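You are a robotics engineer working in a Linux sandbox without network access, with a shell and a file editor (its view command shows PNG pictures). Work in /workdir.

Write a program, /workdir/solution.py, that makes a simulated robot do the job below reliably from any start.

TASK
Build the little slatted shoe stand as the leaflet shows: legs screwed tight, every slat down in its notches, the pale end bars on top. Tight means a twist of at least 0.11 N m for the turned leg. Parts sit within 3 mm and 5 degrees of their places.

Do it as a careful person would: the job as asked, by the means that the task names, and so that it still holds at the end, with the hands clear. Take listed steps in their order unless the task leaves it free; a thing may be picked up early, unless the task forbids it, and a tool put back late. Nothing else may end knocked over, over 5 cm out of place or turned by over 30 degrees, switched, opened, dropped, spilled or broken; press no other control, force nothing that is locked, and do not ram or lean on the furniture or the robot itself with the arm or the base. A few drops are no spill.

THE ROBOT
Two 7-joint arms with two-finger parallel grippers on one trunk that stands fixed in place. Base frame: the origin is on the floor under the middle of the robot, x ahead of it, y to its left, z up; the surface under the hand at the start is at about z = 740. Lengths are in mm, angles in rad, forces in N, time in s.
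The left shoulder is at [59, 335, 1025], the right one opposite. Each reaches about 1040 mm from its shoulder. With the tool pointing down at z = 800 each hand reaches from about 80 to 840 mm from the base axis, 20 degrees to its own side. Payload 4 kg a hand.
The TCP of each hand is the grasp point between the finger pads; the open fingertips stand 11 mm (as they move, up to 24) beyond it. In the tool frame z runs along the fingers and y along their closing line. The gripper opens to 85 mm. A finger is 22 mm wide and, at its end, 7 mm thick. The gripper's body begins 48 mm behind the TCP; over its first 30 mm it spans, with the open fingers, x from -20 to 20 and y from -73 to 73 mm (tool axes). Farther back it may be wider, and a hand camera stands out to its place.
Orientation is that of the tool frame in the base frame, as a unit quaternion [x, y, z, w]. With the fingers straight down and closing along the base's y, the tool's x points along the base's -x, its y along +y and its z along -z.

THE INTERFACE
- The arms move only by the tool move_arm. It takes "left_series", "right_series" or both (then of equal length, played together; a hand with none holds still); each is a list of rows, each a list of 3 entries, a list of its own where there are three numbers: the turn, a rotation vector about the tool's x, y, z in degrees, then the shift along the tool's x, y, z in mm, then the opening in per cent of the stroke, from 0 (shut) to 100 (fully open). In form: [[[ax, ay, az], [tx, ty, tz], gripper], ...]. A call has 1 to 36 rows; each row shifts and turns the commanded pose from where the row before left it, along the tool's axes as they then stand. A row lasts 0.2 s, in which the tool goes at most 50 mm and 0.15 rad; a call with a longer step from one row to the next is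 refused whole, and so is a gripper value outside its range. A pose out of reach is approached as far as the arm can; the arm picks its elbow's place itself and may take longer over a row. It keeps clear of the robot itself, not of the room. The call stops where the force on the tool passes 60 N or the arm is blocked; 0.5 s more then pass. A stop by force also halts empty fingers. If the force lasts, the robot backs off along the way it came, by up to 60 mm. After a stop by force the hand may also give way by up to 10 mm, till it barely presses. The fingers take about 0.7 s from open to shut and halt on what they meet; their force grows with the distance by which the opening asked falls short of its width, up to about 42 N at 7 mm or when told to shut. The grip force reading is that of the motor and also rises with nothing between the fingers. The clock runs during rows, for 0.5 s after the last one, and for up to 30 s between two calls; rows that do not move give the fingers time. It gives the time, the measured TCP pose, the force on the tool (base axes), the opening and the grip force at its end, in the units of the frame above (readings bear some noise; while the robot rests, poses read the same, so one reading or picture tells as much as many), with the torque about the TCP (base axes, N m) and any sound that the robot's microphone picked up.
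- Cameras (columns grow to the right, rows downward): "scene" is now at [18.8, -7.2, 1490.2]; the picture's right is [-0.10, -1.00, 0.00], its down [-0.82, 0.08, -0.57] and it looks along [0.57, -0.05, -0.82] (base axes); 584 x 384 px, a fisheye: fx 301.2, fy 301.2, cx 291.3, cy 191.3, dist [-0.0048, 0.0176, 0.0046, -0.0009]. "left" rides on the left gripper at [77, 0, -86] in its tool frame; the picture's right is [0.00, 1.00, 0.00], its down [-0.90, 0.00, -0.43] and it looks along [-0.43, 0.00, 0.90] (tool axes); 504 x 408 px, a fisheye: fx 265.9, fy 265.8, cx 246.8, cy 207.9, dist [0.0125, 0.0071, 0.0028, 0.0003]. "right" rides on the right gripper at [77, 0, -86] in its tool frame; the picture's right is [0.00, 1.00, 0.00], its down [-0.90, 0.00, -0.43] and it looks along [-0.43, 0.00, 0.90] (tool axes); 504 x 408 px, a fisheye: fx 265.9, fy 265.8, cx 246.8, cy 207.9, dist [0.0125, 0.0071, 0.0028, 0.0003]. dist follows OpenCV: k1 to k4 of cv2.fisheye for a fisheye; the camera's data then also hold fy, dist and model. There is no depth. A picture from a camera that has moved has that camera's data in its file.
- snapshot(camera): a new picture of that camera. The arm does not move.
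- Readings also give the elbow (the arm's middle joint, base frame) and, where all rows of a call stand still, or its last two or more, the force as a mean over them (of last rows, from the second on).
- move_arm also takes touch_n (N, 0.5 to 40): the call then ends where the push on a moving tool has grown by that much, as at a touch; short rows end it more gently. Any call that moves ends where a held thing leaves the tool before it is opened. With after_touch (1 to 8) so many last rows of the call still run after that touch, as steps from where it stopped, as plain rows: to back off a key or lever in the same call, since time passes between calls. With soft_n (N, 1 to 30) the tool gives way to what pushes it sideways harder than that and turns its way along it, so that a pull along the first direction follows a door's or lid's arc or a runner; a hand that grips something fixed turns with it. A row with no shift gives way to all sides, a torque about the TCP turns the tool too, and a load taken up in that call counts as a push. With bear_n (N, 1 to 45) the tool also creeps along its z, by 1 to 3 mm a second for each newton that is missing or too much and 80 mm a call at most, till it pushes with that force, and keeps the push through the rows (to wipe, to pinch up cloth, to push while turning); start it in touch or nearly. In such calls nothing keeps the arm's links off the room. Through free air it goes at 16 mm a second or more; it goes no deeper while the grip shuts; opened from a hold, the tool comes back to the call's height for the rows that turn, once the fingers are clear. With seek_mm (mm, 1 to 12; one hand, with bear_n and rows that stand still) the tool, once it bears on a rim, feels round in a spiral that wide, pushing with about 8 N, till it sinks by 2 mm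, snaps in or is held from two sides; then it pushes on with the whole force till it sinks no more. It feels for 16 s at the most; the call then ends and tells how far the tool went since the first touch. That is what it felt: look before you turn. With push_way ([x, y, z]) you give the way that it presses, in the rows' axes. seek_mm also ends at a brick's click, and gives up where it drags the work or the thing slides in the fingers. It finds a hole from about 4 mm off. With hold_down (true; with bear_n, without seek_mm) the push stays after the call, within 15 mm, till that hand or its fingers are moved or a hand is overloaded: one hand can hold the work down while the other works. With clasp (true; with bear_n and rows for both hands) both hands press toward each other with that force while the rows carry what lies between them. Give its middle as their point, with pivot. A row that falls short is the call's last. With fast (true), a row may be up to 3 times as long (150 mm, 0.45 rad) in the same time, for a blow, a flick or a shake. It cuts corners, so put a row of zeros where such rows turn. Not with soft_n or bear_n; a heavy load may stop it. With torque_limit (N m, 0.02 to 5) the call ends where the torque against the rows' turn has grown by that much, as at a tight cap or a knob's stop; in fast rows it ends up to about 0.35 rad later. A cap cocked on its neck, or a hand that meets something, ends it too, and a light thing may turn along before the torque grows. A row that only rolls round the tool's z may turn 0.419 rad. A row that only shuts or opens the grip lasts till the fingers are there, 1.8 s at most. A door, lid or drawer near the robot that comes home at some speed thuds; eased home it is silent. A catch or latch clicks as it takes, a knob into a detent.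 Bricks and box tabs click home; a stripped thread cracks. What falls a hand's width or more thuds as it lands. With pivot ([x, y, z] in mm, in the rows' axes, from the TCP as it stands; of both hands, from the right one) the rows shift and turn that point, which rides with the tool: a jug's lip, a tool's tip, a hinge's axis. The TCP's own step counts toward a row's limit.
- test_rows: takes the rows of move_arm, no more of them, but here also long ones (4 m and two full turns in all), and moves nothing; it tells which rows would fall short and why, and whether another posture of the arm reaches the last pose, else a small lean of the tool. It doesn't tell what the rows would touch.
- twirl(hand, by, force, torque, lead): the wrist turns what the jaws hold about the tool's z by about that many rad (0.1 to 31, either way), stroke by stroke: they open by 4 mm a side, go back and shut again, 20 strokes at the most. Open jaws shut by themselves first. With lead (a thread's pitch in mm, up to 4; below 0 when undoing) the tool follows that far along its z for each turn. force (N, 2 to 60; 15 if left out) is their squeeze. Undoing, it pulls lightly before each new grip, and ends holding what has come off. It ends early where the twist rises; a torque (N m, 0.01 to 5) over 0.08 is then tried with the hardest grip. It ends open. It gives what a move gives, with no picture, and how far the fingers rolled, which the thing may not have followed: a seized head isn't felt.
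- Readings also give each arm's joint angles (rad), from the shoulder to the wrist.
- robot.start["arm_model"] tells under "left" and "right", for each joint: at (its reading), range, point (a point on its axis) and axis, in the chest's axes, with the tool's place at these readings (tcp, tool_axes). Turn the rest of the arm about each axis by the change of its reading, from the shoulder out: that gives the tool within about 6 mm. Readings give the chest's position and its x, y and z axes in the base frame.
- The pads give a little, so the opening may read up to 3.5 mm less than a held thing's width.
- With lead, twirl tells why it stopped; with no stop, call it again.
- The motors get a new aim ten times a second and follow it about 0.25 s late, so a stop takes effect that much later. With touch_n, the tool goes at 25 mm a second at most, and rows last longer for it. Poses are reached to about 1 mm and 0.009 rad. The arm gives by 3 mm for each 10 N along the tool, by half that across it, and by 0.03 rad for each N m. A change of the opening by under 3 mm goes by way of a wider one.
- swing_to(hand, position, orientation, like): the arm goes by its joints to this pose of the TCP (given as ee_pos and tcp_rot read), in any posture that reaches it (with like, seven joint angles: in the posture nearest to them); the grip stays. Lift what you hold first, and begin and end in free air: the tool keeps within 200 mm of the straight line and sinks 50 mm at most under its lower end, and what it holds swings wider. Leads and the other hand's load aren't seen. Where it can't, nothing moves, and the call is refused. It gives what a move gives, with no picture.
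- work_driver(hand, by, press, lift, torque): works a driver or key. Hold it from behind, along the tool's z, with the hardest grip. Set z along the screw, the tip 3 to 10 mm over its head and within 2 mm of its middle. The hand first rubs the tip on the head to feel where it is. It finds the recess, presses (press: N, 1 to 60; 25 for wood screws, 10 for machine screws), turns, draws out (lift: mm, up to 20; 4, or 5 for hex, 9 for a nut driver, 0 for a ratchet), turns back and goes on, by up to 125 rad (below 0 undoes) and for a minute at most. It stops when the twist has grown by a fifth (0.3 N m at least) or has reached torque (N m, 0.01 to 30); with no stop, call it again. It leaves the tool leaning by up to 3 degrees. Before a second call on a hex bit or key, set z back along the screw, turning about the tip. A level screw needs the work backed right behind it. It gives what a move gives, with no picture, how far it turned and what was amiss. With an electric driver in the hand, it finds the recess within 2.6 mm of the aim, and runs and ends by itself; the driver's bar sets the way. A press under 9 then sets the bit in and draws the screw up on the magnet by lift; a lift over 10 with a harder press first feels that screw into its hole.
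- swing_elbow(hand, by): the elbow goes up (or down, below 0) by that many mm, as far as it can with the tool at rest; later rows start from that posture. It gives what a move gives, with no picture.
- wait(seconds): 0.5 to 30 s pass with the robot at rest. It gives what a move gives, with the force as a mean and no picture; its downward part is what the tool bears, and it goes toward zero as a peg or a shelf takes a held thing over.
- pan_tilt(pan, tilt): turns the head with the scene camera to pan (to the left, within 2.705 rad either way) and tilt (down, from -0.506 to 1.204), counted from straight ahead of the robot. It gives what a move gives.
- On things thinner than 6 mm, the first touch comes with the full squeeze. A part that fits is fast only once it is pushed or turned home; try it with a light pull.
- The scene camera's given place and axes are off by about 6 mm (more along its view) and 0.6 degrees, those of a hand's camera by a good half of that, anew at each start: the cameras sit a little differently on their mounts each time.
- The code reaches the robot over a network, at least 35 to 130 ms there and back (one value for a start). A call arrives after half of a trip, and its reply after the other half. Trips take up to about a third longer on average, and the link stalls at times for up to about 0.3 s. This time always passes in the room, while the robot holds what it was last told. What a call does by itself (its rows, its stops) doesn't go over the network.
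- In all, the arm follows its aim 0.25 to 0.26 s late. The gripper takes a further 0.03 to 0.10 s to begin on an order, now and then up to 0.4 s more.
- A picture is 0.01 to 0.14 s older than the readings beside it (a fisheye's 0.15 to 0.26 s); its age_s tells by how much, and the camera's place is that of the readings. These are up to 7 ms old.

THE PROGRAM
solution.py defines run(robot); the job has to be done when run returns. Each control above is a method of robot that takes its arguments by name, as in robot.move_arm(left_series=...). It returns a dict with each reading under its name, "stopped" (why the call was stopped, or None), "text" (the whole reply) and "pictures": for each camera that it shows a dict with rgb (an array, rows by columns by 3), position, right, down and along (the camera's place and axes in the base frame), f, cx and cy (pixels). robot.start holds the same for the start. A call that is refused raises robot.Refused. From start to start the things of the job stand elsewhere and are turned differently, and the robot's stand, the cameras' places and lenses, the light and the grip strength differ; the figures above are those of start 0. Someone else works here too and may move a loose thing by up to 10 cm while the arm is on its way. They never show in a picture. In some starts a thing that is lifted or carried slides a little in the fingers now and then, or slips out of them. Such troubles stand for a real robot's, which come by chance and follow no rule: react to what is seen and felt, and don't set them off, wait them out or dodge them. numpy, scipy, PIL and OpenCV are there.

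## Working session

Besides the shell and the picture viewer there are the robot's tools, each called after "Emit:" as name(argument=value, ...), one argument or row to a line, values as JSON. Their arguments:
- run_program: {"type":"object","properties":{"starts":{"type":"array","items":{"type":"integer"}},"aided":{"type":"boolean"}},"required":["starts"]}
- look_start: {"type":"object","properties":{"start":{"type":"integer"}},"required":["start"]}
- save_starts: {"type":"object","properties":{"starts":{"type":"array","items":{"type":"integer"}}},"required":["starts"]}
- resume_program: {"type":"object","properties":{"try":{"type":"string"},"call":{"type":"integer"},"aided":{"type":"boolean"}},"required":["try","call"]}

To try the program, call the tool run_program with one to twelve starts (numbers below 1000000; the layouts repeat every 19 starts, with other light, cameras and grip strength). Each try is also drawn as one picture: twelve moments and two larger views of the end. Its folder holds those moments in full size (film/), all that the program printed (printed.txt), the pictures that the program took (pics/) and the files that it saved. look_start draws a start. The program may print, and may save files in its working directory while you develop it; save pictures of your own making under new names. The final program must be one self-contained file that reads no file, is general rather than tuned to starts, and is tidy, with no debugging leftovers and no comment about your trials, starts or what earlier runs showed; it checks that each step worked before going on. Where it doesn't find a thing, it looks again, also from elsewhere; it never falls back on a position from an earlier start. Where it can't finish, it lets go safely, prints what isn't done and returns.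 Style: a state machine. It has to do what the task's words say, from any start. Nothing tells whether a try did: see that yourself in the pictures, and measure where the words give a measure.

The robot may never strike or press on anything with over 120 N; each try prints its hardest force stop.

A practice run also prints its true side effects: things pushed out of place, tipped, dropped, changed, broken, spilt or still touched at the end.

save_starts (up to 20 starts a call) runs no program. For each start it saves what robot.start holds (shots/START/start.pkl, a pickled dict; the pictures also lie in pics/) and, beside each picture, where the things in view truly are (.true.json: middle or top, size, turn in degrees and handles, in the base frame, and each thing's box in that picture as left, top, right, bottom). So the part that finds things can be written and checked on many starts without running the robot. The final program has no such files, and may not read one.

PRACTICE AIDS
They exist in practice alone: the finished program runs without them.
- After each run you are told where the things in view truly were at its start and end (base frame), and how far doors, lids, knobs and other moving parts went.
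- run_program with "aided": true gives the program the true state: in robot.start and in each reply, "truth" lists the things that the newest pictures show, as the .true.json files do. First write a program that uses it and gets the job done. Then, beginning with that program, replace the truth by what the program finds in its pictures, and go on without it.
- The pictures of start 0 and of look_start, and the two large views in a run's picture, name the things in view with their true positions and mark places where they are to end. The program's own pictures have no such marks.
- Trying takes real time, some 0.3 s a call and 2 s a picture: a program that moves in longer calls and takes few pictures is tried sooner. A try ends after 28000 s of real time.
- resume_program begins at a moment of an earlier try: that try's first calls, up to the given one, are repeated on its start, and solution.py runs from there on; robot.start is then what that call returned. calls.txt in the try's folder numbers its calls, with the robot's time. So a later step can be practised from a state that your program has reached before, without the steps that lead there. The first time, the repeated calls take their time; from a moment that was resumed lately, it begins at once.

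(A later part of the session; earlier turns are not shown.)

```bash
cd /workdir; cat src/c_scene.py
```

```text
# ------------------------------------------------------------------------------------------ scene

@dataclass(eq=False)
class Place:
    """Where a part belongs, counted from the frame."""
    name: str
    shape: Shape
    pose: np.ndarray
    depth: float                # how far the part sinks from where it could catch on a rim
    seated: np.ndarray = None   # the pose in which the part was seen there


def leaflet_steps():
    shoulder = BLOCK_TOP + LEG_SHOULDER
    dowel = LEG_LENGTH - LEG_SHOULDER
    across = np.pi / 2
    return [
        [Place(f"lower slat {i + 1}", SLAT, pose(x, 0, 7 - NOTCH_DEPTH, across), NOTCH_DEPTH)
         for i, x in enumerate(LOWER_NOTCHES)],
        [Place(f"leg {i + 1}", LEG, pose(x, y, BLOCK_TOP), STUD_TOP - BLOCK_TOP) for i, (x, y) in enumerate(STUDS)],
        [Place(f"rail {i + 1}", RAIL, pose(0, y, shoulder + 11, np.pi * (y > 0)), dowel)
         for i, y in enumerate((STUD_Y, -STUD_Y))],
        [Place(f"upper slat {i + 1}", SLAT, pose(x, 0, shoulder + 22 + 7 - NOTCH_DEPTH, across), NOTCH_DEPTH)
         for i, x in enumerate(UPPER_NOTCHES)],
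        [Place(f"end bar {i + 1}", BAR, pose(x, 0, shoulder + 22 + 6.5, across), dowel - 22)
         for i, x in enumerate((-STUD_X, STUD_X))]]


def tidied(shape, T):
    """Of the poses that look the same, the one with z most upward; a lying leg gets its x upward."""
    if shape is LEG:
        return T @ pose(yaw=np.arctan2(T[2, 1], T[2, 0]) if tilt_of(T) > deg(20) else -yaw_of(T))
    return T @ pose(roll=np.pi) if shape is not RAIL and T[2, 2] < 0 else T


def overlap(one, other):
    """The share of a thing that lies well inside another."""
    if norm(one.middle - other.middle) > norm(one.shape.half) + norm(other.shape.half):
        return 0.0
    points = apply(inverse(other.pose) @ one.pose, np.vstack([one.shape.skin, one.shape.core]))
    return (box_distance(points, other.shape.bulk).min(1) < -2.5).mean()


class Scene:
    """What is known of the table: the furniture, the stand so far and the loose parts."""

    def __init__(self, frame, mat):
        self.frame, self.mat, self.leaflet = Thing(FRAME, frame), Thing(MAT, mat), Thing(LEAFLET, mat)
        self.steps = leaflet_steps()
        self.places = [place for step in self.steps for place in step]
        self.loose = []
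        self.suspects = []      # parts that the last search may have seen, each with its merit
        self.blocked = []       # points of the mat where a part could not be set down

    def built(self, *shapes):
        return [Thing(place.shape, self.frame.pose @ place.seated) for place in self.places
                if place.seated is not None and (place.shape in shapes or not shapes)]

    def finished(self):
        """The table as it will be in the end."""
        scene = Scene(self.frame.pose, self.mat.pose)
        for place in scene.places:
            place.seated = place.pose
        return scene

    def things(self, *but):
        return [thing for thing in (self.frame, self.leaflet, *self.built(), *self.loose) if thing not in but]

    def open_places(self):
        """The places still empty in the first step of the leaflet that isn't done."""
        empty = ([place for place in step if place.seated is None] for step in self.steps)
        return next((places for places in empty if places), [])

    def missing(self, shape):
        needed = sum(place.shape is shape and place.seated is None for place in self.places)
        return needed - sum(thing.shape is shape for thing in self.loose)

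    def all_found(self, held=None):
        return sum(self.missing(shape) for shape in PARTS) <= (held is not None)

    def ceiling(self):
        """The height that things may reach whose places aren't known: a standing leg, or a part on the stand."""
        return self.frame.pose[2, 3] + LEG_LENGTH + 22 if self.built(LEG) else MAT_Z + LEG_LENGTH

    def ground(self, points, margin=2.0):
        """The height of the mat or the table under these points; before the table's edge it is lower."""
        local = apply(inverse(self.mat.pose), points)
        on_mat = (np.abs(local[..., :2]) < MAT.half[:2] + margin).all(-1)
        return np.where(on_mat, MAT_Z, np.where(local[..., 1] < TABLE_TOP[1, 1] + RIM + margin, TABLE_Z, TABLE_Z - 20))

    def from_stand(self, part):
        """How far a part lies outside the room that the stand takes up."""
        return box_distance(apply(inverse(self.frame.pose), part.skin), FOOTPRINT).min()

    def astray(self, part):
        """Whether a part lies in the stand or on other things, with one end or altogether."""
        raised = part.middle[2] - part.rest_height > MAT_Z + 4
        return (raised or self.from_stand(part) < -10) and not self.on_stud(part)

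    def clash(self, part, shifts, but=None):
        """By how much a part gets into other things when it is moved by any of these shifts."""
        others = [thing for thing in self.things(part, but, self.leaflet)
                  if norm((thing.middle - part.middle)[:2]) < norm(thing.shape.half) + norm(part.shape.half) + 120]
        return max(max(overlap(part.moved(shift), other) for shift in shifts) - overlap(part, other)
                   for other in others) if others else 0.0

    def way_out(self, part, but=None):
        """The least shift after which nothing keeps a part from being lifted; None if there is none."""
        across = unit(np.cross(part.axis, (0, 0, 1)))
        ways = [way for way in (part.axis, -part.axis, across, -across) if way[2] > -0.05]
        shifts = [np.zeros(3)] + [length * way for length in (15, 30, 45, 60) for way in ways]
        for allowed, shift in itertools.product((0.004, 0.03), shifts):
            if self.clash(part, [shift / 2, *(shift + (0, 0, z) for z in range(0, 200, 10))], but) <= allowed:
                return shift
        return None

    def chart(self, cell):
        corners = apply(self.mat.pose, box_skin([TABLE_TOP], 1e4))[:, :2]
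        return Chart(corners.min(0) - 30, corners.max(0) + 30, cell)

    def cloud(self, but, near, radius):
        """The points on all things that lie within the radius of a place."""
        clouds = [thing.skin for thing in self.things(but)
                  if norm(thing.middle - near) < radius + norm(thing.shape.half)]
        points = np.vstack([np.zeros((0, 3)), *clouds])
        return points[norm(points - near, axis=1) < radius]

    def heights(self, chart, things, margin):
        """A map of the things' heights, spread by the margin."""
        image = np.zeros(chart.grid.shape[:2], np.float32)
        for thing in things:
            points = thing.skin
            np.maximum.at(image, chart.cells(points), points[:, 2])
        size = 2 * int(np.ceil(margin / chart.cell)) + 1
        return cv2.dilate(image, cv2.getStructuringElement(cv2.MORPH_ELLIPSE, (size, size)))

    # Measuring the stand

    def target(self, place):
        """The pose that a part has to take; an upper slat goes where the rails' notches are seen to be."""
        T, rails = self.frame.pose @ place.pose, self.built(RAIL)
        if place.shape is RAIL:         # a little outward on its dowels, which leaves the slats more room
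            return T @ pose(y=-0.4)
        if place.shape is SLAT and len(rails) == 2:
            near, far = (apply(rail.pose, (side * place.pose[0, 3], 0, 0)) for side, rail in zip((-1, 1), rails))
            return pose(*(near + far)[:2] / 2, T[2, 3], np.arctan2(*(near - far)[1::-1]))
        return T

    def locate_stand(self, views, in_front=()):
        """Fits the frame with its legs and rails; tells whether it was found."""
        riders = [Thing(place.shape, place.seated) for place in self.places
                  if place.seated is not None and place.shape in (LEG, RAIL)]
        others = [*in_front, *self.built(SLAT, BAR), *self.loose]
        for shift, turn, passes in ((3, 1, FINE), (10, 4, (("rgb", 12), *WIDE))):
            found = fit(views, FRAME, self.frame.pose, slack((shift, shift, 0.01), (0.01, 0.01, turn)), others, passes, riders)
            if found.good(0.6, 25):
                self.frame.pose = found.pose
                return True
        return False

    def search_stand(self, views):
        """Looks for the stand farther from where it was; tells whether it was found."""
        before = self.frame.pose
        chart = Chart(before[:2, 3] - 330, before[:2, 3] + 330, 3.0)
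        image = chart.hull(views, [view.clear for view in views], "red", before[2, 3])
        for x, y, yaw in chart.matches(image, STAND_TEMPLATE, 0.4, 4):
            self.frame.pose = pose(x, y, before[2, 3], yaw + np.pi * (np.cos(yaw - yaw_of(before)) < 0))
            if self.locate_stand(views):
                return True
        self.frame.pose = before
        return False

    def locate_built(self, views, place, freedom, in_front=()):
        """Fits the part at a place, beginning where it was last seen or else where it belongs."""
        seated, place.seated = place.seated, None
        others = [*in_front, *self.things()]
        place.seated = seated
        guess = self.target(place) if seated is None else self.frame.pose @ seated
        return fit(views, place.shape, guess, freedom, others, FINE)

    def locate_rails(self, views, in_front):
        """Follows the rails, which have a little play on their dowels."""
        for place in self.places:
            if place.shape is RAIL and place.seated is not None:
                found = self.locate_built(views, place, slack((0.7, 0.7, 0.3), (0.3, 0.1, 0.3)), in_front)
                if found.good(0.6, 60):
                    self.seat(place, found.pose)

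    def seat(self, place, T):
        """Records a part at its place if this pose is near enough to it."""
        error = to_twist(inverse(self.frame.pose @ place.pose) @ T)
        if norm(error[:2]) > 2.4 or abs(error[2]) > 3.0 or norm(error[3:]) > deg(4):
            return False
        place.seated = place.pose if place.shape is LEG else place.pose @ pose(*error[:2], yaw=error[5])
        return True

    def exposed_places(self):
        """The filled places on which no later part has been put, or over which none lies."""
        first = 3 if any(place.seated is not None for place in self.steps[3]) else 2 if self.built(RAIL) else 0
        return [place for step in self.steps[first:] for place in step if place.seated is not None]

    def still_seated(self, views, place):
        """Only a clear view of the place counts against the part."""
        found = self.locate_built(views, place, SEATED[place.shape is LEG])
        if found.good(0.75, 120) and place.shape is not LEG:
            return self.seat(place, found.pose)
        return found.count < 120 or found.score > 0.3

    def on_stud(self, thing):
        """The open place on whose stud this leg stands, if any."""
        return next((place for place in self.open_places() if place.shape is thing.shape is LEG
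                     and norm((thing.pose - self.target(place))[:3, 3]) < 9 and tilt_of(thing.pose) < deg(10)), None)

    def claim_places(self, views):
        """Looks for parts that lie at open places. A leg there still counts as loose, until it is tight."""
        for place in self.open_places():
            lying = [thing for thing in self.loose if norm(thing.middle - apply(self.target(place), place.shape.centre)) < 9]
            others = [thing for thing in self.things() if thing not in lying]
            found = fit(views, place.shape, self.target(place), SEATED[place.shape is LEG], others, FINE)
            if found.good(0.65, 60) and (place.shape is LEG or self.seat(place, found.pose)):
                self.loose = [thing for thing in self.loose if thing not in lying]
                if place.shape is LEG:
                    self.loose.append(Thing(LEG, found.pose, sum(thing.failures for thing in lying)))

    # Finding the loose parts

    def measure(self, views, thing, guesses, freedom, passes=COARSE):
        """Fits a part in the few views that show most of it from near by."""
        others = self.things(thing)
        points = apply(guesses[0], thing.shape.edges[::5, :3])

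        def worth(view):
            seen = view.shows(view.project(points)) & ~view.hidden(points, others)
            return seen.mean() / norm(view.eye - points.mean(0)) ** 2

        chosen = sorted(views, key=worth, reverse=True)[:4]
        fits = [fit(chosen, thing.shape, guess, freedom, others, passes) for guess in guesses]
        top = max(each.score for each in fits)
        return max((self.rested(chosen, thing.shape, each, others) for each in fits if each.score >= top - 0.1),
                   key=lambda each: each.score)

    def rested(self, views, shape, found, others):
        """Fits again with the part flat, if it lies nearly so and its middle is over the highest ground under it."""
        T = found.pose
        points = apply(T, shape.skin)
        ground, level = self.ground(points, -2.0), self.ground(apply(T, shape.centre), -2.0)
        axis = np.eye(3)[np.abs(T[2, :3]).argmax()]
        up = axis * np.sign(T[2, :3])
        if not found.good(0.4):
            return found
        if ground.max() > level or points[:, 2].min() > level + 5 or T[2, :3] @ up < 0.97:
            sunk = np.clip((ground - points[:, 2]).max() - 0.5, 0, 3)
            return Fit(shifted(T, z=sunk), found.score, found.count)
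        T = T @ from_twist(np.r_[0, 0, 0, np.cross(up, T[2, :3])])
        T = shifted(T, z=level - apply(T, shape.skin)[:, 2].min())
        return fit(views, shape, T, slack(2.05 - 2 * axis, 0.05 + 2 * axis), others, FINE)

    def suspect(self, views, shape, guesses, freedom, passes=COARSE):
        """Fits a part that may lie at one of these guesses. A plain case is taken at once, a doubtful one noted."""
        thing = Thing(shape, guesses[0])
        if self.missing(shape) <= 0 or any(overlap(thing, other) > 0.3 for other in self.things()):
            return
        found = self.measure(views, thing, guesses, freedom, passes)
        if found.good(0.5) and not found.good(0.85):
            thing.pose = found.pose
            slid = [thing.moved(shift * thing.axis).pose for shift in (0, -12, -6, 6, 12)]
            found = max(found, self.measure(views, thing, slid, freedom / 2, WIDE[1:]), key=lambda each: each.score)
        thing.pose = tidied(shape, found.pose)
        if found.good(0.5, 50) and thing.skin[:, 2].min() > TABLE_Z - 4:
            self.suspects.append((found.score - self.objections(views, thing), thing))
            self.adopt(0.8)

    def adopt(self, least):
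        """Takes the suspects with at least this merit into the scene, the best first, as far as they have room."""
        for merit, thing in sorted(self.suspects, key=lambda suspect: -suspect[0]):
            if merit >= least and self.missing(thing.shape) > 0:
                if all(overlap(thing, other) < 0.06 for other in self.things()):
                    self.loose.append(thing)

    def objections(self, views, thing):
        """What speaks against a part: that the views show another colour there, or show it off the table."""
        core, others, rim = apply(thing.pose, thing.shape.core), self.things(thing), self.rim()
        wrong, outside = [], []
        for view in views:
            pixels = view.project(core)
            pixels = pixels[view.shows(pixels) & ~view.hidden(core, others)]
            if len(pixels):
                wrong += list(sample(view.maps[thing.shape.colour], pixels) < 0.4)
                outside += list(sample(view.region(rim).astype(np.float32), pixels) < 0.5)
        usual = 0.08 if thing.shape in (LEG, BAR) else 0.01
        return 1.5 * max(np.mean(wrong) - usual, 0) + max(np.mean(outside) - 0.35, 0) if wrong else 1.0

    def rim(self):
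        corners = [(*TABLE_TOP[ends, [0, 1]], TABLE_Z - MAT_Z) for ends in ([0, 0], [1, 0], [1, 1], [0, 1])]
        return apply(self.mat.pose, np.vstack(polygon(corners, 40)[::-1])[:, :3])

    def masks(self, views, colour=None):
        """For each view, the part of it that shows the table inside its rim and nothing known (of this colour)."""
        known = [thing for thing in self.things() if colour is None or thing.shape.colour in (colour, None)]
        return [view.shadow(known) & view.region(self.rim()) for view in views]

    def find_standing_legs(self, views, chart):
        masks = self.masks(views)
        image = known_mean([chart.hull(views, masks, "red", MAT_Z + z, 2) for z in (20, 40, 60, 80)], 2)
        for x, y, _ in chart.matches(image * self.on_table(chart), POST_TEMPLATE, 0.3, 14, turns=1):
            guess = pose(x, y, self.ground((x, y, 0)))
            self.suspect(views, LEG, [guess], slack((8, 8, 4), (2, 2, 0.01)))

    def find_lying(self, views, chart, shape, length, width, attitudes, floor):
        fuse = chart.mean if shape is BAR else chart.hull
        image = fuse(views, self.masks(views), shape.colour, MAT_Z + 5)
        for x, y, yaw in chart.matches(image, stick_template(length, width), floor, self.missing(shape) + 6):
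            guesses = [self.laid(shape, pose(x, y, 0, yaw) @ attitude @ pose(*-shape.centre)) for attitude in attitudes]
            self.suspect(views, shape, guesses, slack(6, (12, 4, 5)) if shape is not LEG else slack(8, (5, 5, 0.01)))

    def find_fallen(self, views, shape):
        """Looks for a part in any pose, also on other things, by the colour that they don't account for."""
        chart = self.chart(5.0)
        levels = np.arange(TABLE_Z + 5, TABLE_Z + 250, chart.cell)
        masks = self.masks(views, shape.colour)
        hull = np.array([chart.hull(views, masks, shape.colour, z, 2) for z in levels])
        space = Space(chart, levels, np.nan_to_num(3 * hull - 2) * self.on_table(chart))
        for middle, axis in space.sticks(LEG_SHOULDER if shape is LEG else 2 * shape.half[0], self.missing(shape) + 2):
            aligned = pose(*middle, np.arctan2(axis[1], axis[0]), -np.arcsin(axis[2]))
            guesses = [aligned @ pose(x) @ attitude for x in (0, -14, 14) for attitude in FALLEN[shape]]
            self.suspect(views, shape, guesses, slack(8, (5, 5, 0.01) if shape is LEG else (15, 5, 5)))

    def find_on_stand(self, views, shape):
        """Looks for a part that lies about level on the stand, by the edges that the stand doesn't account for."""
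        middle = self.frame.middle
        chart = Chart(middle[:2] - 280, middle[:2] + 280, 2.0)
        views = sorted(views, key=lambda view: norm(view.eye - middle))[:12]
        masks = [view.off_edges([thing for thing in self.things(self.leaflet) if self.from_stand(thing) < 100])
                 for view in views]
        length, width, height = (LEG_SHOULDER, 28, 14) if shape is LEG else 2 * shape.half
        decks = {round(thing.skin[:, 2].max()) for thing in self.built()} | {round(self.frame.pose[2, 3])}
        for z in decks:
            image = chart.mean(views, masks, "edge", z + height)
            image *= np.abs(apply(inverse(self.frame.pose), np.dstack([chart.grid, image]))[..., 1]) < 130
            for x, y, yaw in chart.matches(image, outline_template(length, width), 0.15, 3):
                level = pose(x, y, z + (height if shape is LEG else height / 2), yaw)
                guesses = [level @ attitude for attitude in FALLEN[shape] if shape is LEG or abs(attitude[2, 2]) > 0.9]
                self.suspect(views, shape, guesses, slack(5, (4, 4, 0.01) if shape is LEG else (10, 4, 4)), WIDE)

    def find_at_places(self, views):
        """Looks for parts that lie askew at open places."""
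        for place in self.open_places():
            if place.shape is not LEG:
                guesses = [shifted(self.target(place), z=z) @ pose(roll=deg(roll))
                           for z, roll in ((5, 0), (3, 12), (3, -12), (place.depth, 0))]
                self.suspect(views, place.shape, guesses, slack(4, (8, 4, 3)), WIDE)

    def find_strays(self, views):
        """Looks in all ways for the parts that don't simply lie on the table, and takes the likeliest."""
        self.find_at_places(views)
        for shape, search in itertools.product(PARTS, (self.find_fallen, self.find_on_stand)):
            if self.missing(shape) > 0:
                search(views, shape)
        self.adopt(0.58)

    def on_table(self, chart):
        local = apply(inverse(self.mat.pose), np.dstack([chart.grid, chart.grid[..., 0] * 0]))
        return ((local > TABLE_TOP[0]) & (local < TABLE_TOP[1])).all(-1)

    def laid(self, shape, T, margin=2.0):
        """The pose moved up or down until the part rests at the ground's mean height."""
        points = apply(T, shape.skin)
        return shifted(T, z=self.ground(points, margin).mean() - points[:, 2].min())

    def refresh(self, view, part):
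        """Measures a part from near by; tells whether it and the things round it are still there."""
        found = self.measure([view], part, [part.pose], STILL[part.shape is LEG], COARSE[1:])
        if not found.good(0.6):
            return False
        part.pose = found.pose
        if part.shape is SLAT and tilt_of(part.pose) < deg(5):      # its rounded edges each show as two
            part.pose = fit([view], SLAT, part.pose, slack((1, 1, 0.01), (0.01, 0.01, 1)), self.things(part), OUTLINE).pose
        return True

    def settle(self, view, part):
        """Takes a part that has just been set down back into the scene; a tipped one has fallen over."""
        T, shape = part.pose, part.shape
        guesses = [T]
        if shape is not LEG and abs(T[2, 1]) > 0.3:
            roll = np.arctan2(T[2, 1], T[2, 2])
            flat = T @ pose(roll=np.trunc(roll / (np.pi / 2)) * np.pi / 2 - roll)
            guesses = [self.laid(shape, shifted(flat, *(shift * unit(T[:2, 1])))) for shift in (-16, -8, 0, 8, 16)]
        found = self.measure([view], part, guesses, slack(5, (3, 3, 0.01 if shape is LEG else 5)))
        if found.good(0.6):
            part.pose = tidied(shape, found.pose)
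            self.loose.append(part)
        return found.good(0.6)

    def find_parts(self, views):
        """Checks the parts known so far against new views, and looks for all others."""
        for thing in list(self.loose):
            found = self.measure(views, thing, [thing.pose], STILL[thing.shape is LEG], FINE)
            thing.pose = tidied(thing.shape, found.pose)
            if not found.good(0.55, 50):
                self.loose.remove(thing)
        chart, self.suspects = self.chart(2.0), []
        if self.missing(LEG) > 0:
            self.find_standing_legs(views, chart)
        for shape, length, width, attitudes, floor in LYING:
            if self.missing(shape) > 0:
                self.find_lying(views, chart, shape, length, width, attitudes, floor)
        self.adopt(0.72)


def attitudes(yaws, rolls, pitch=0):
    return [pose(yaw=deg(yaw), pitch=deg(pitch), roll=deg(roll)) for yaw in yaws for roll in rolls]


SEATED = {False: slack(2.0, (1.5, 1.5, 1.5)), True: slack((1, 1, 3), (0.5, 0.5, 0.01))}
STILL = {False: slack(2.5, (3, 1.5, 2)), True: slack(2.5, (1.5, 1.5, 0.01))}
LYING = [(RAIL, 334, 30, attitudes((0, 180), (0, 15, -15)), 0.55),
         (SLAT, 133, 26, attitudes((0,), (0, 25, -25, 90)), 0.5),
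         (BAR, 154, 28, attitudes((0,), (0, 25, -25, 90)), 0.3),
         (LEG, 117, 26, [turn @ pose(21) @ pose(pitch=np.pi / 2) for turn in attitudes((0, 180), (0,))], 0.5),
         (RAIL, 334, 24, attitudes((0, 180), (90, -90, 180)), 0.5),
         (SLAT, 133, 16, attitudes((0,), (90, 0, 25, -25)), 0.35)]
FALLEN = {SLAT: attitudes((0,), (0, 35, -35, 90)), BAR: attitudes((0,), (0, 35, -35, 90)),
          RAIL: attitudes((0, 180), (0, 45, -45, 90, -90, 135, -135, 180)),
          LEG: [turn @ pose(pitch=np.pi / 2) @ pose(z=-LEG_SHOULDER / 2) for turn in attitudes((0, 180), (0,))]}


def find_mat(views, near):
    chart = Chart(near[:2] - (500, 750), near[:2] + (500, 750), 6.0)
    image = chart.mean(views, [view.clear for view in views], "table", TABLE_Z)
    guesses = [pose(x, y, MAT_Z, yaw) for x, y, yaw in chart.matches(image, MAT_TEMPLATE, 0.2, 1, turns=36)]
    guesses.append(pose(near[0], near[1], MAT_Z, np.pi / 2))
    passes = [("colour", reach) for reach in (30, 20, 10, 5, 3)]
    fits = [fit(views, MAT, guess, slack((40, 40, 0.01), (0.01, 0.01, 4)), passes=passes) for guess in guesses]
    return max(fits, key=lambda each: each.score)
```

```bash
cd /workdir; cat src/d_arm.py; cat src/e_planner.py
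```

```text
# ------------------------------------------------------------------------------------------- arms

STROKE = 85.0
WRIST_LENGTH = 309.5        # from the wrist's centre to the TCP
FULL_REACH = 730.0          # from the shoulder to the wrist's centre
EASY_REACH = 712.0
DOWN = pose(pitch=np.pi)
MAT_AREA = np.stack(np.meshgrid(np.arange(280, 800, 12.0), np.arange(-450, 450, 12.0), [MAT_Z]), -1).reshape(-1, 3)


class Mishap(Exception):
    """A step did not go as planned."""


class Dropped(Mishap):
    """The part left the fingers."""


def pointing(x, y, z, yaw, lean=0.0, roll=0.0):
    """A tool pose from angles in degrees; at yaw 0 it points down with its camera toward the robot."""
    return pose(x, y, z, deg(yaw)) @ DOWN @ pose(pitch=deg(lean), roll=deg(roll))


class Link:
    """The robot with its latest readings."""

    def __init__(self, robot):
        self.robot, self.readings = robot, dict(robot.start)
        self.mounts = {}

    def call(self, name, **arguments):
        try:
            reply = getattr(self.robot, name)(**arguments)
        except self.robot.Refused as refusal:
            raise Mishap(f"{name} was refused: {refusal}")
        self.readings.update(reply)
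        return reply

    def view(self, camera, tool=None, width=None):
        picture = self.call("snapshot", camera=camera)["pictures"][camera]
        return View(picture, camera, self.mounts.get(camera, np.eye(4)), MAT_AREA, tool, width)


class Arm:
    """One arm: its readings, the pose that it was last told (aim) and the part in its fingers."""

    def __init__(self, link, name):
        self.link, self.name = link, name
        self.side = 1 if name == "left" else -1
        shoulder = link.readings["arm_model"][name]["point"][1]
        self.shoulder = link.readings["chest position"] + np.array(shoulder) @ link.readings["chest axes"]
        self.opening = STROKE
        self.held = None        # a Thing whose pose is counted from the tool
        self.take_bearings()

    def read(self, name):
        return np.array(self.link.readings[f"{self.name}_{name}"], float)

    @property
    def width(self):
        return float(self.read("width"))

    @property
    def tool(self):
        result = pose(*self.read("ee_pos"))
        result[:3, :3] = Rotation.from_quat(self.read("tcp_rot")).as_matrix()
        return result

    def view(self):
        return self.link.view(self.name, self.tool, self.width)

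    def take_bearings(self):
        """After a move that the robot ended itself, the aim is known only as well as the tool follows it."""
        self.aim, self.doubt = self.tool, 3.0

    def sharpen_aim(self):
        """At the end of a slow move the tool scatters round the true aim, so each such reading refines it."""
        gain = self.doubt / (self.doubt + 1)
        self.aim = self.aim @ from_twist(gain * to_twist(inverse(self.aim) @ self.tool))
        self.doubt = (1 - gain) * self.doubt + 0.05

    # Reach

    def stretch(self, tools):
        return norm(tools[..., :3, 3] - WRIST_LENGTH * tools[..., :3, 2] - self.shoulder, axis=-1)

    def bearing(self, tools):
        """About which way the forearm points, seen from above."""
        way = tools[..., :3, 3] - WRIST_LENGTH * tools[..., :3, 2] - self.shoulder
        return np.arctan2(way[..., 1], way[..., 0]) - self.side * deg(10)

    def roll_joint(self, tools):
        """About where the last joint stands at these poses; beyond its stop the elbow has to swing out."""
        yaw = np.arctan2(-tools[..., 1, 0] - tools[..., 0, 1], tools[..., 1, 1] - tools[..., 0, 0])
        return (self.side * (self.bearing(tools) - yaw) + deg(340)) % (2 * np.pi) - deg(160)

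    def strain(self, tools):
        """How awkward these poses are for the arm; infinite where it can't take them."""
        stretch, joint = self.stretch(tools), np.degrees(self.roll_joint(tools))
        tilt = np.degrees(np.arccos(np.clip(-tools[..., 2, 2], -1, 1)))
        cost = np.maximum(stretch - 680, 0) / 12 + np.maximum(np.abs(joint) - 150, 0) / 10 + tilt / 12
        possible = (stretch < EASY_REACH + 8) & (stretch > 265) & (tilt < 62) & (joint > -150) & (joint < 190)
        possible &= self.side * tools[..., 1, 3] > -280
        return np.where(possible, cost, np.inf)

    def overturned(self):
        """Whether the upper arm has swung over the shoulder, where its joints soon come to their ends."""
        first, second, third = self.read("joint angles")[:3]
        return second < 0 or max(abs(first), abs(third)) > 2.0

    def within_reach(self, tool):
        """The pose, drawn toward the shoulder if it lies too far out."""
        inward = unit(self.shoulder[:2] - tool[:2, 3])
        while self.stretch(tool) > EASY_REACH:
            tool = shifted(tool, *(4 * inward))
        return tool

    # Motion

    def between(self, start, goal, step, turn):
        """Poses from the start to the goal that turn the way which the last joint allows."""
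        def split(tool, joint):
            x, y, z, w = Rotation.from_matrix((tool @ DOWN)[:3, :3]).as_quat()
            expected = self.bearing(tool) + self.side * (np.pi - joint)
            yaw = expected + (2 * np.arctan2(z, w) - expected + np.pi) % (2 * np.pi) - np.pi
            return np.r_[tool[:3, 3], yaw, to_twist(pose(yaw=-yaw) @ tool @ DOWN)[3:]]

        first, last = split(start, self.read("joint angles")[6]), split(goal, self.roll_joint(goal))
        change = last - first
        if norm(to_twist(inverse(start) @ goal)[3:]) < 0.2 and norm(change[:3]) < 120:
            change[3] = (change[3] + np.pi) % (2 * np.pi) - np.pi
        count = int(np.ceil(max(norm(change[:3]) / step, (abs(change[3]) + norm(change[4:])) / turn, 1)))
        return [pose(*at[:4]) @ from_twist(np.r_[0, 0, 0, at[4:]]) @ DOWN
                for at in first + np.linspace(0, 1, count + 1)[1:, None] * change]

    def rows(self, start, poses):
        twists = [to_twist(inverse(a) @ b) for a, b in zip([start, *poses], poses)]
        return [[np.degrees(each[3:]).tolist(), each[:3].tolist(), 100 * self.opening / STROKE] for each in twists]

    def play(self, poses, **options):
        """Runs through the poses, a row for each; tells whether a touch ended that early."""
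        for first in range(0, len(poses), 36):
            start, batch = self.aim, poses[first:first + 36]
            reply = self.link.call("move_arm", **{f"{self.name}_series": self.rows(start, batch)}, **options)
            stopped = reply["stopped"] or ("out of reach" in reply["text"] and "out of reach")
            touched = bool(stopped) and "as much as was asked" in stopped
            self.aim = batch[-1]
            if touched:
                way = unit(batch[-1][:3, 3] - start[:3, 3])
                self.aim = shifted(self.aim, *(way * ((self.tool - self.aim)[:3, 3] @ way)))
            elif stopped:
                self.take_bearings()
            self.check_hold()
            if touched:
                return True
            if stopped:
                raise Mishap(f"the {self.name} arm: {stopped}")
        return False

    def check_hold(self):
        if self.held and self.width < 5:
            lost, self.held = Thing(self.held.shape, self.tool @ self.held.pose), None
            raise Dropped(f"the {lost.shape.name} slipped out of the {self.name} hand", lost)

    def move(self, *goals, step=40.0, wary=False):
        """Goes straight from goal to goal and eases into the last; if wary, it is slow and stops at a touch."""
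        poses = [self.aim]
        for goal in goals:
            if np.abs(goal - poses[-1]).max() > 1e-6:
                change = to_twist(inverse(poses[-1]) @ goal)
                count = int(np.ceil(max(norm(change[:3]) / step, norm(change[3:]) / 0.14)))
                poses += [poses[-1] @ from_twist(change * (i + 1) / count) for i in range(count)]
        if len(poses) > 1:
            back = to_twist(inverse(poses[-1]) @ poses[-2])
            poses[-1:] = [poses[-1] @ from_twist(back * share) for share in (0.45, 0.15, 0.04, 0.0)]
        if self.play(poses[1:] or poses, **({"touch_n": 8.0} if wary else {})):
            self.move(shifted(self.aim, z=40))
            raise Mishap(f"the {self.name} hand met something on its way")

    def swing(self, goal):
        """Goes to the goal by the joints, into the plain posture with the elbow up."""
        plain = [-self.side * self.bearing(goal), 0.4, 0.0, 1.4, 0.0, 1.3, self.roll_joint(goal)]
        self.link.call("swing_to", hand=self.name, position=goal[:3, 3].tolist(), like=[float(q) for q in plain],
                       orientation=Rotation.from_matrix(goal[:3, :3]).as_quat().tolist())
        self.take_bearings()
        self.check_hold()

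    def feel(self, goal, force, step=2.0):
        """Goes slowly to the goal; tells whether it touched something on the way."""
        return self.play(self.between(self.aim, goal, step, 0.02), touch_n=force)

    def glide(self, *goals):
        """Goes very slowly from goal to goal, without cutting the corners."""
        poses = [self.aim]
        for goal in goals:
            poses += [*self.between(poses[-1], goal, 1.0, 0.025), goal]
        self.play(poses[1:])

    def grip(self, opening):
        self.opening = min(opening, STROKE)
        self.play([self.aim])


# --------------------------------------------------------------------------------------- planning

LOOK_HEIGHT = 70.0      # of the tool over a grasp, for the last look at the part
HOVER = 9.0             # of a part over the rim of its place
RELEASE = 5.0           # by which the fingers open to let go


# A slat's way into its notches, where the walls guide it. Each stage tells how far the slat's lowest corner is
# moved toward its end and toward its side, and by how many degrees the slat is pitched and rolled about it.
ENTRY = [(-3.0, -2.2, 2.2, 13),     # one end rests on its notch's floor, the other on the rim
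         (1.5, -2.2, 2.2, 13),      # slid against the notch's back
         (2.0, -2.2, 0, 13),        # the other end is down too
         (1.2, 1.0, 0, 9.5),        # slid against the notches' sides
         (1.2, 1.5, 0, 6),
         (1.0, 1.0, 0, 0)]          # flat


def entering(target, stage, end, side):
    """A slat's pose at a stage of its entry; end and side are the signs of its lowest corner."""
    along, across, pitch, roll = stage
    corner = SLAT.half * (end, side, -1)
    tilt = pose(end * along, side * across, 0, 0, end * deg(pitch), -side * deg(roll))
    return target @ pose(*corner) @ tilt @ pose(*-corner)


def leg_grasps(toppled):
    """At its shoulder, from where it can be stood up and screwed on; a lying leg also round its belly."""
    grasps = []
    for yaw, lean in itertools.product(range(0, 360, 180 if toppled else 30), (0, 15, -15, 30, -30, 45, -45, 55, -55)):
        tip = pose(0, 0, LEG_SHOULDER - 10, deg(yaw)) @ DOWN @ pose(pitch=deg(lean))
        grasps.append((tip @ pose(z=-14 if abs(lean) < 40 else -19), abs(lean) / 15))
    for yaw, lean in itertools.product((0, 180) if toppled else (), (90, -90, 70, -70, 110, -110, 125, -125)):
        grasps.append((pose(0, 0, 65, deg(yaw)) @ DOWN @ pose(pitch=deg(lean)) @ pose(z=-17), abs(abs(lean) - 90) / 15))
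    return grasps


def stick_grasps(shape, attitude):
    """Across a slat, rail or bar: at several places, leans and depths."""
    grasps, half = [], np.abs(attitude[:3, :3] @ shape.half)
    spread, above = (22.0, 7.0) if shape is RAIL else (12.0, 3.0)
    for yaw, lean, offset, rise in itertools.product((0, 180), range(-30, 31, 10), range(-3, 4), (0, 2.5, 5, 9, 13)):
        tip = above + rise + 11 * np.sin(deg(abs(lean))) - half[2]
        if tip < half[2] - 3:
            tool = inverse(attitude) @ pose(offset * spread, 0, tip, deg(yaw)) @ DOWN @ pose(pitch=deg(lean))
            tool = tool @ pose(z=-24)
            sees_end_face = shape is SLAT and abs(apply(tool, CAMERA)[0]) > half[0]
            grasps.append((tool, abs(lean) / 12 + abs(offset) ** 1.3 * 0.7 + rise / 1.5 + 1.5 * sees_end_face))
    return grasps


def grasps_of(part):
    """Tool poses on a part, counted from the part, and a cost for each."""
    grasps = leg_grasps(part.toppled) if part.shape is LEG else stick_grasps(part.shape, part.attitude)
    return np.array([tool for tool, _ in grasps]), np.array([cost for _, cost in grasps])


def like_turns(shape, T):
    """The turns about the vertical after which a part at this pose fills the same place."""
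    return [0.0] if Thing(shape, T).toppled else shape.turns


@dataclass
class Plan:
    arm: Arm
    part: Thing
    grasp: np.ndarray       # the tool's pose, counted from the part
    opening: float
    target: np.ndarray      # the part's pose at its place or at a free spot
    turn: float             # about the vertical, to the one of its like poses that the part takes there
    place: Place            # None at a free spot


@dataclass
class Drag:
    arm: Arm
    part: Thing
    tool: np.ndarray        # with the shut fingertips on the part
    shift: np.ndarray


class Planner:
    """Chooses parts, hands and grasps, and finds ways over the table."""

    def __init__(self, scene, arms):
        self.scene, self.arms = scene, arms
        self.known = {}     # what has been worked out for parts and their grasps, while the scene stays the same

    def gap(self, tool, width, but=None):
        """The least room that the hand has at this pose."""
        skin = apply(tool, hand_skin(round(width)))
        skin = skin[skin[:, 2] < MAT_Z + 10]
        room = (skin[:, 2] - self.scene.ground(skin)).min(initial=10.0) + 1.0
        if room < 0:
            return room
        points = self.scene.cloud(but, apply(tool, (0, 0, -130)), 240)
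        points = apply(inverse(tool), points[points[:, 2] > tool[2, 3] - 50])
        distances = box_distance(points[(np.abs(points[:, :2]) < (115, 83)).all(1)], hand_boxes(width))
        distances[:, 4:] -= 3.0     # all but the fingers' ends keep further off
        return min(room, distances.min(initial=np.inf))

    def opening(self, tool, part, spares=(22, 14, 9, 6)):
        """The widest opening that leaves room round the fingers on a part, and its cost."""
        if self.gap(tool, part.grip_width, part) > 2.0:
            for rank, spare in enumerate(spares):
                if self.gap(tool, part.grip_width + spare, part) > min(spare / 3, 3.0):
                    return part.grip_width + spare, 0.7 * rank
        return None, np.inf

    def way_out(self, part):
        if part not in self.known:
            self.known[part] = self.scene.way_out(part) if part in self.scene.loose else np.zeros(3)
        return self.known[part]

    def pick_opening(self, part, index, tool):
        """The same for one of the part's grasps, if the way down to it is free too."""
        if (part, index) not in self.known:
            opening, cost = self.opening(tool, part)
            out = self.way_out(part)
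            way = [((0, 0, 35), opening), ((0, 0, LOOK_HEIGHT), STROKE), ((0, 0, 2 * LOOK_HEIGHT), STROKE),
                   (out, part.grip_width)]
            free = opening and out is not None and all(self.gap(shifted(tool, *at), width, part) > 0 for at, width in way)
            self.known[part, index] = (opening, cost) if free else (None, np.inf)
        return self.known[part, index]

    def entry_side(self, arm, target, grasp):
        """The side toward which a slat is best rolled on its entry; None if the hand can do neither."""
        costs = {}
        for side in (-1, 1):
            first = np.array([entering(target, ENTRY[0], end, side) @ grasp for end in (-1, 1)])
            strain = arm.strain(shifted(first, z=NOTCH_DEPTH + HOVER)).max()
            gap = self.gap(shifted(entering(target, ENTRY[3], 1, side) @ grasp, z=1.5), 2 * SLAT.half[1])
            if strain < np.inf and gap > -0.5:
                costs[side] = strain - 2 * min(gap, 3.0)
        return min(costs, key=costs.get, default=None)

    def pick_costs(self, part, arm):
        """The part's grasps and what each costs this arm, with a little chance in it once a grasp has failed."""
        grasps, costs = grasps_of(part)
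        picks = part.pose @ grasps
        costs = costs + arm.strain(picks) + part.failures * np.random.default_rng(part.failures).uniform(1, 3, len(costs))
        costs += 3 * ramp(arm.stretch(shifted(picks, z=220)), EASY_REACH, FULL_REACH + 15)   # to clear the stand
        return grasps, np.where(arm.stretch(shifted(picks, z=LOOK_HEIGHT)) < FULL_REACH - 4, costs, np.inf)

    def options(self, parts, goals, active):
        """All plans that are within reach, each with its cost and the number of its grasp, the cheapest first."""
        options = []
        for part, arm in itertools.product(parts, self.arms):
            grasps, costs = self.pick_costs(part, arm)
            for target, place in goals:
                for turn in like_turns(part.shape, target):
                    puts = shifted(turned(target, turn) @ grasps, z=HOVER + (place.depth if place else 0))
                    total = costs + arm.strain(puts) + (arm is not active) + norm(part.middle[:2] - target[:2, 3]) / 150
                    total += np.abs(arm.roll_joint(puts) - arm.roll_joint(part.pose @ grasps)) / 2
                    if place and part.shape is LEG:     # it is screwed on with the tool on its axis
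                        total[grasps[:, 2, 2] > -0.999] = np.inf
                    options += [(total[i], i, Plan(arm, part, grasps[i], None, target, turn, place))
                                for i in np.flatnonzero(total < np.inf)]
        return sorted(options, key=lambda option: option[0])

    def can_put(self, plan):
        grasp = pose(yaw=plan.turn) @ plan.grasp
        if self.opening(turned(plan.target, plan.turn) @ plan.grasp, plan.part, (RELEASE,))[0] is None:
            return False
        return not (plan.place and plan.part.shape is SLAT) or bool(self.entry_side(plan.arm, plan.target, grasp))

    def plan(self, parts, goals, active=None):
        """The cheapest way to bring one of the parts to one of the goals, each a pose and its place or None."""
        best, limit, misfits = None, np.inf, 0
        for cost, index, plan in self.options(parts, goals, active):
            if cost >= limit or misfits > 300:
                break
            plan.opening, extra = self.pick_opening(plan.part, index, plan.part.pose @ plan.grasp)
            if cost + extra < limit:
                if self.can_put(plan):
                    best, limit = plan, cost + extra
                else:
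                    misfits += 1
        return best

    def can_take(self, part, spare=6, but=None, tries=None):
        """Whether some hand reaches the part and has room to grasp it."""
        grasps, costs = grasps_of(part)[0], np.min([self.pick_costs(part, arm)[1] for arm in self.arms], axis=0)
        picks = (part.pose @ grasps[i] for i in np.argsort(costs)[:tries] if costs[i] < np.inf)
        return any(self.gap(pick, part.grip_width + spare, but or part) > min(spare / 3, 4.0) for pick in picks)

    def free_spots(self, part, near, attitude=np.eye(4)):
        """Poses on the mat with room all round for this part, the nearest to a place first."""
        scene, chart, shape = self.scene, self.scene.chart(5.0), part.shape
        taken = scene.heights(chart, scene.things(part), 30.0) > 0
        yaws = (90, 0) if shape in (SLAT, BAR) else (0,) if shape is LEG and attitude[2, 2] > 0.5 else (0, 90, 180, 270)
        spots = []
        for x, y, yaw in itertools.product(range(-420, 421, 30), range(-240, 261, 25), yaws):
            spot = scene.laid(shape, scene.mat.pose @ pose(x, y, 0, deg(yaw)) @ attitude, np.inf)
            points = apply(spot, shape.skin[::3])
            if any(norm(spot[:2, 3] - point[:2]) < 70 for point in scene.blocked):
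                continue
            if not taken[chart.cells(points)].any() and scene.ground(points, -8.0).min() == MAT_Z:
                spots.append(spot)
        return sorted(spots, key=lambda spot: norm(spot[:2, 3] - near[:2]))

    def tipped(self, part, spot):
        """The pose at a spot from which a part that lies on its side falls a quarter turn toward upright."""
        turns = part.quarter_turns
        half = part.shape.half[[2, 1] if turns % 2 else [1, 2]]
        roll = -turns * np.pi / 2 + np.sign(turns) * (np.arctan2(*half) + deg(12))
        return self.scene.laid(part.shape, spot @ pose(roll=roll), np.inf)

    def before_stand(self):
        return self.scene.frame.middle[:2] * (1, 0.5) - (170, 0)

    def plan_tidying(self, strays, active):
        """Takes away one of the parts that have fallen on the stand or on other parts, the highest first."""
        for part in sorted(strays, key=lambda each: 30 * each.failures - each.middle[2]):
            found = part.failures < 4 and self.plan_relay(part, self.before_stand(), [], active)
            if found:
                return found
        return None

    def plan_building(self, parts, goals, active):
        """Brings one of the parts to one of the goals, or else a step nearer to that."""
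        found = self.plan([part for part in parts if not (part.quarter_turns or part.toppled)], goals, active)
        for part in sorted(parts, key=lambda each: norm(each.middle - self.scene.frame.middle) + 200 * each.failures):
            near = part.middle if part.quarter_turns else self.before_stand()
            found = found or self.plan_relay(part, near, goals, active)
        return found

    def plan_relay(self, part, near, goals, active):
        """Moves a part to a free spot, from which it can be brought to one of the goals or turned further upright."""
        if self.way_out(part) is None or not self.can_take(part):
            return None
        spots = self.free_spots(part, near)[:120:3]
        for spot in spots:
            found = self.plan([part], [(self.tipped(part, spot) if part.quarter_turns else spot, None)], active)
            if found and (part.quarter_turns or not goals or self.plan([Thing(part.shape, spot)], goals)):
                return found
        if part.toppled or part.quarter_turns:      # it has to lie in another place or direction first
            ends = [(spot if part.toppled else self.tipped(part, spot), None) for spot in spots[::4]]
            for spot in self.free_spots(part, near, part.attitude)[:200:3]:
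                found = self.plan([Thing(part.shape, spot)], ends) and self.plan([part], [(spot, None)], active)
                if found:
                    return found
        return None

    def plan_clearing(self, parts, active):
        """Moves away one of the parts that lie so near the stand that it would come to stand in the hand's way."""
        scene, ahead = self.scene, Planner(self.scene.finished(), self.arms)
        for part in parts:
            if scene.from_stand(part) < 100 and not part.quarter_turns and not ahead.can_take(part, 30, tries=25):
                spots = (spot for spot in self.free_spots(part, part.middle)
                         if ahead.can_take(Thing(part.shape, spot), 30, tries=25))
                found = self.plan([part], [(spot, None) for spot in itertools.islice(spots, 8)], active)
                if found:
                    return found
        return None

    def plan_put_away(self, arm, failures):
        """Finds a free spot for the part that the hand holds, however it holds it."""
        part, grasp = Thing(arm.held.shape, arm.tool @ arm.held.pose, failures), inverse(arm.held.pose)
        untilted = Thing(part.shape, DOWN @ arm.held.pose).attitude
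        for attitude in (np.eye(4), untilted):
            for spot in self.free_spots(part, part.middle, attitude):
                tools = {turn: turned(spot, turn) @ grasp for turn in like_turns(part.shape, spot)}
                turn = min(tools, key=lambda each: arm.strain(shifted(tools[each], z=HOVER)))
                if arm.strain(shifted(tools[turn], z=HOVER)) < np.inf and self.gap(tools[turn], arm.width + RELEASE) > 0:
                    return Plan(arm, part, grasp, arm.width + RELEASE, spot, turn, None)
        return None

    def plan_drag(self, parts):
        """Finds how to draw a part that is hemmed in, under the shut fingertips, to where a hand can take it."""
        scene = self.scene
        parts = [part for part in parts if part.shape is not LEG or part.toppled]
        for length, part, angle in itertools.product((20, 35, 55, 80, 120), parts, range(0, 360, 30)):
            shift = length * unit(pose(yaw=deg(angle))[:3, :3] @ part.axis * (1, 1, 0))
            moved = part.moved(shift)
            if scene.ground(moved.middle, -25.0) < TABLE_Z or overlap(moved, scene.leaflet) > 0:
                continue
            if scene.clash(part, np.linspace(0.1, 1, 6)[:, None] * shift) > 0.004 or not self.can_take(moved, 14, part, 60):
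                continue
            found = scene.way_out(moved, part) is not None and self.drag_by(part, shift)
            if found:
                return found
        return None

    def drag_by(self, part, shift):
        """Where and how a hand can press on a part to draw it by this shift."""
        length, drags = part.shape.half.max(), []
        for arm, yaw, share in itertools.product(self.arms, range(0, 360, 45), (0, 0.4, -0.4, 0.8, -0.8)):
            x, y, z = part.middle + share * length * part.axis
            tool = pointing(x, y, z + part.rest_height + fingertip(0), yaw)
            drags.append((arm.strain(shifted(tool, z=30)) + arm.strain(shifted(tool, *shift)) + 5 * abs(share),
                          Drag(arm, part, tool, shift)))
        return next((drag for cost, drag in sorted(drags, key=lambda each: each[0]) if cost < np.inf and all(
            self.gap(shifted(drag.tool, *(share * shift)), 0, part) > 1 for share in (0, 0.5, 1))), None)

    def frame_shift(self, leeway):
        """The least shift of the frame that brings all studs within easy reach, as far as there is room."""
        scene = self.scene
        tools = np.array([scene.frame.pose @ pose(x, y, BLOCK_TOP + LEG_SHOULDER + 25) @ DOWN for x, y in STUDS])
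        points = np.vstack([thing.skin for thing in (scene.leaflet, *scene.loose)])
        points = points[box_distance(apply(inverse(scene.frame.pose), points), FOOTPRINT)[:, 0] < leeway + 10]

        def gap(shift):
            local = apply(inverse(shifted(scene.frame.pose, *shift)), points)
            return box_distance(local, FOOTPRINT).min(initial=np.inf)

        def cost(shift):
            worst = np.min([arm.stretch(shifted(tools, *shift)) for arm in self.arms], axis=0).max()
            return max(worst - (EASY_REACH - 4), 0) + 0.01 * norm(shift)

        least = min(gap((0, 0)), 8.0)
        shifts = [shift for shift in itertools.product(range(-40, 1, 4), range(-40, 41, 4))
                  if norm(shift) <= leeway and min(gap(shift), gap(np.array(shift) / 2)) >= least]
        return np.array(min(shifts, key=cost), float)

    def route(self, arm, goal, floor=0.0):
        """Poses that lift the hand and its part over all things and bring it straight down to the goal."""
        scene, chart = self.scene, self.scene.chart(5.0)
        points = hand_skin(round(max(arm.width, arm.opening)))
        if arm.held:
            points = np.vstack([points, arm.held.skin])
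        legs = [thing for thing in scene.loose if thing.shape is LEG and not thing.toppled]
        straight = [arm.aim, *arm.between(arm.aim, goal, 35.0, 0.135)]
        bow = np.sin(np.linspace(0, np.pi, len(straight)))[:, None] * unit(arm.shoulder[:2] - goal[:2, 3])
        for round_legs, margin, over in ((110, 25, 20), (40, 20, 15), (10, 8, 8)):
            heights = np.maximum(scene.heights(chart, scene.things(), margin), scene.heights(chart, legs, round_legs))
            heights = np.maximum(heights, max(floor, MAT_Z))
            for detour in (0, 80, 160):
                poses = np.array([shifted(tool, *(detour * way)) for tool, way in zip(straight, bow)])
                clouds = [apply(tool, points) for tool in poses]
                z = poses[:, 2, 3] + [max((heights[chart.cells(each)] + over - each[:, 2]).max(), 0) for each in clouds]
                z = np.max([z, np.r_[z[1:], z[-1]], np.r_[z[0], z[:-1]]], axis=0)
                poses[:, 2, 3] = np.minimum(np.maximum.accumulate(z), np.maximum.accumulate(z[::-1])[::-1])
                if arm.stretch(poses).max() < max(FULL_REACH - 3, arm.stretch(arm.aim) + 1):
                    return [*poses, goal]
        raise Mishap(f"the {arm.name} arm has no free way to its goal")
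```

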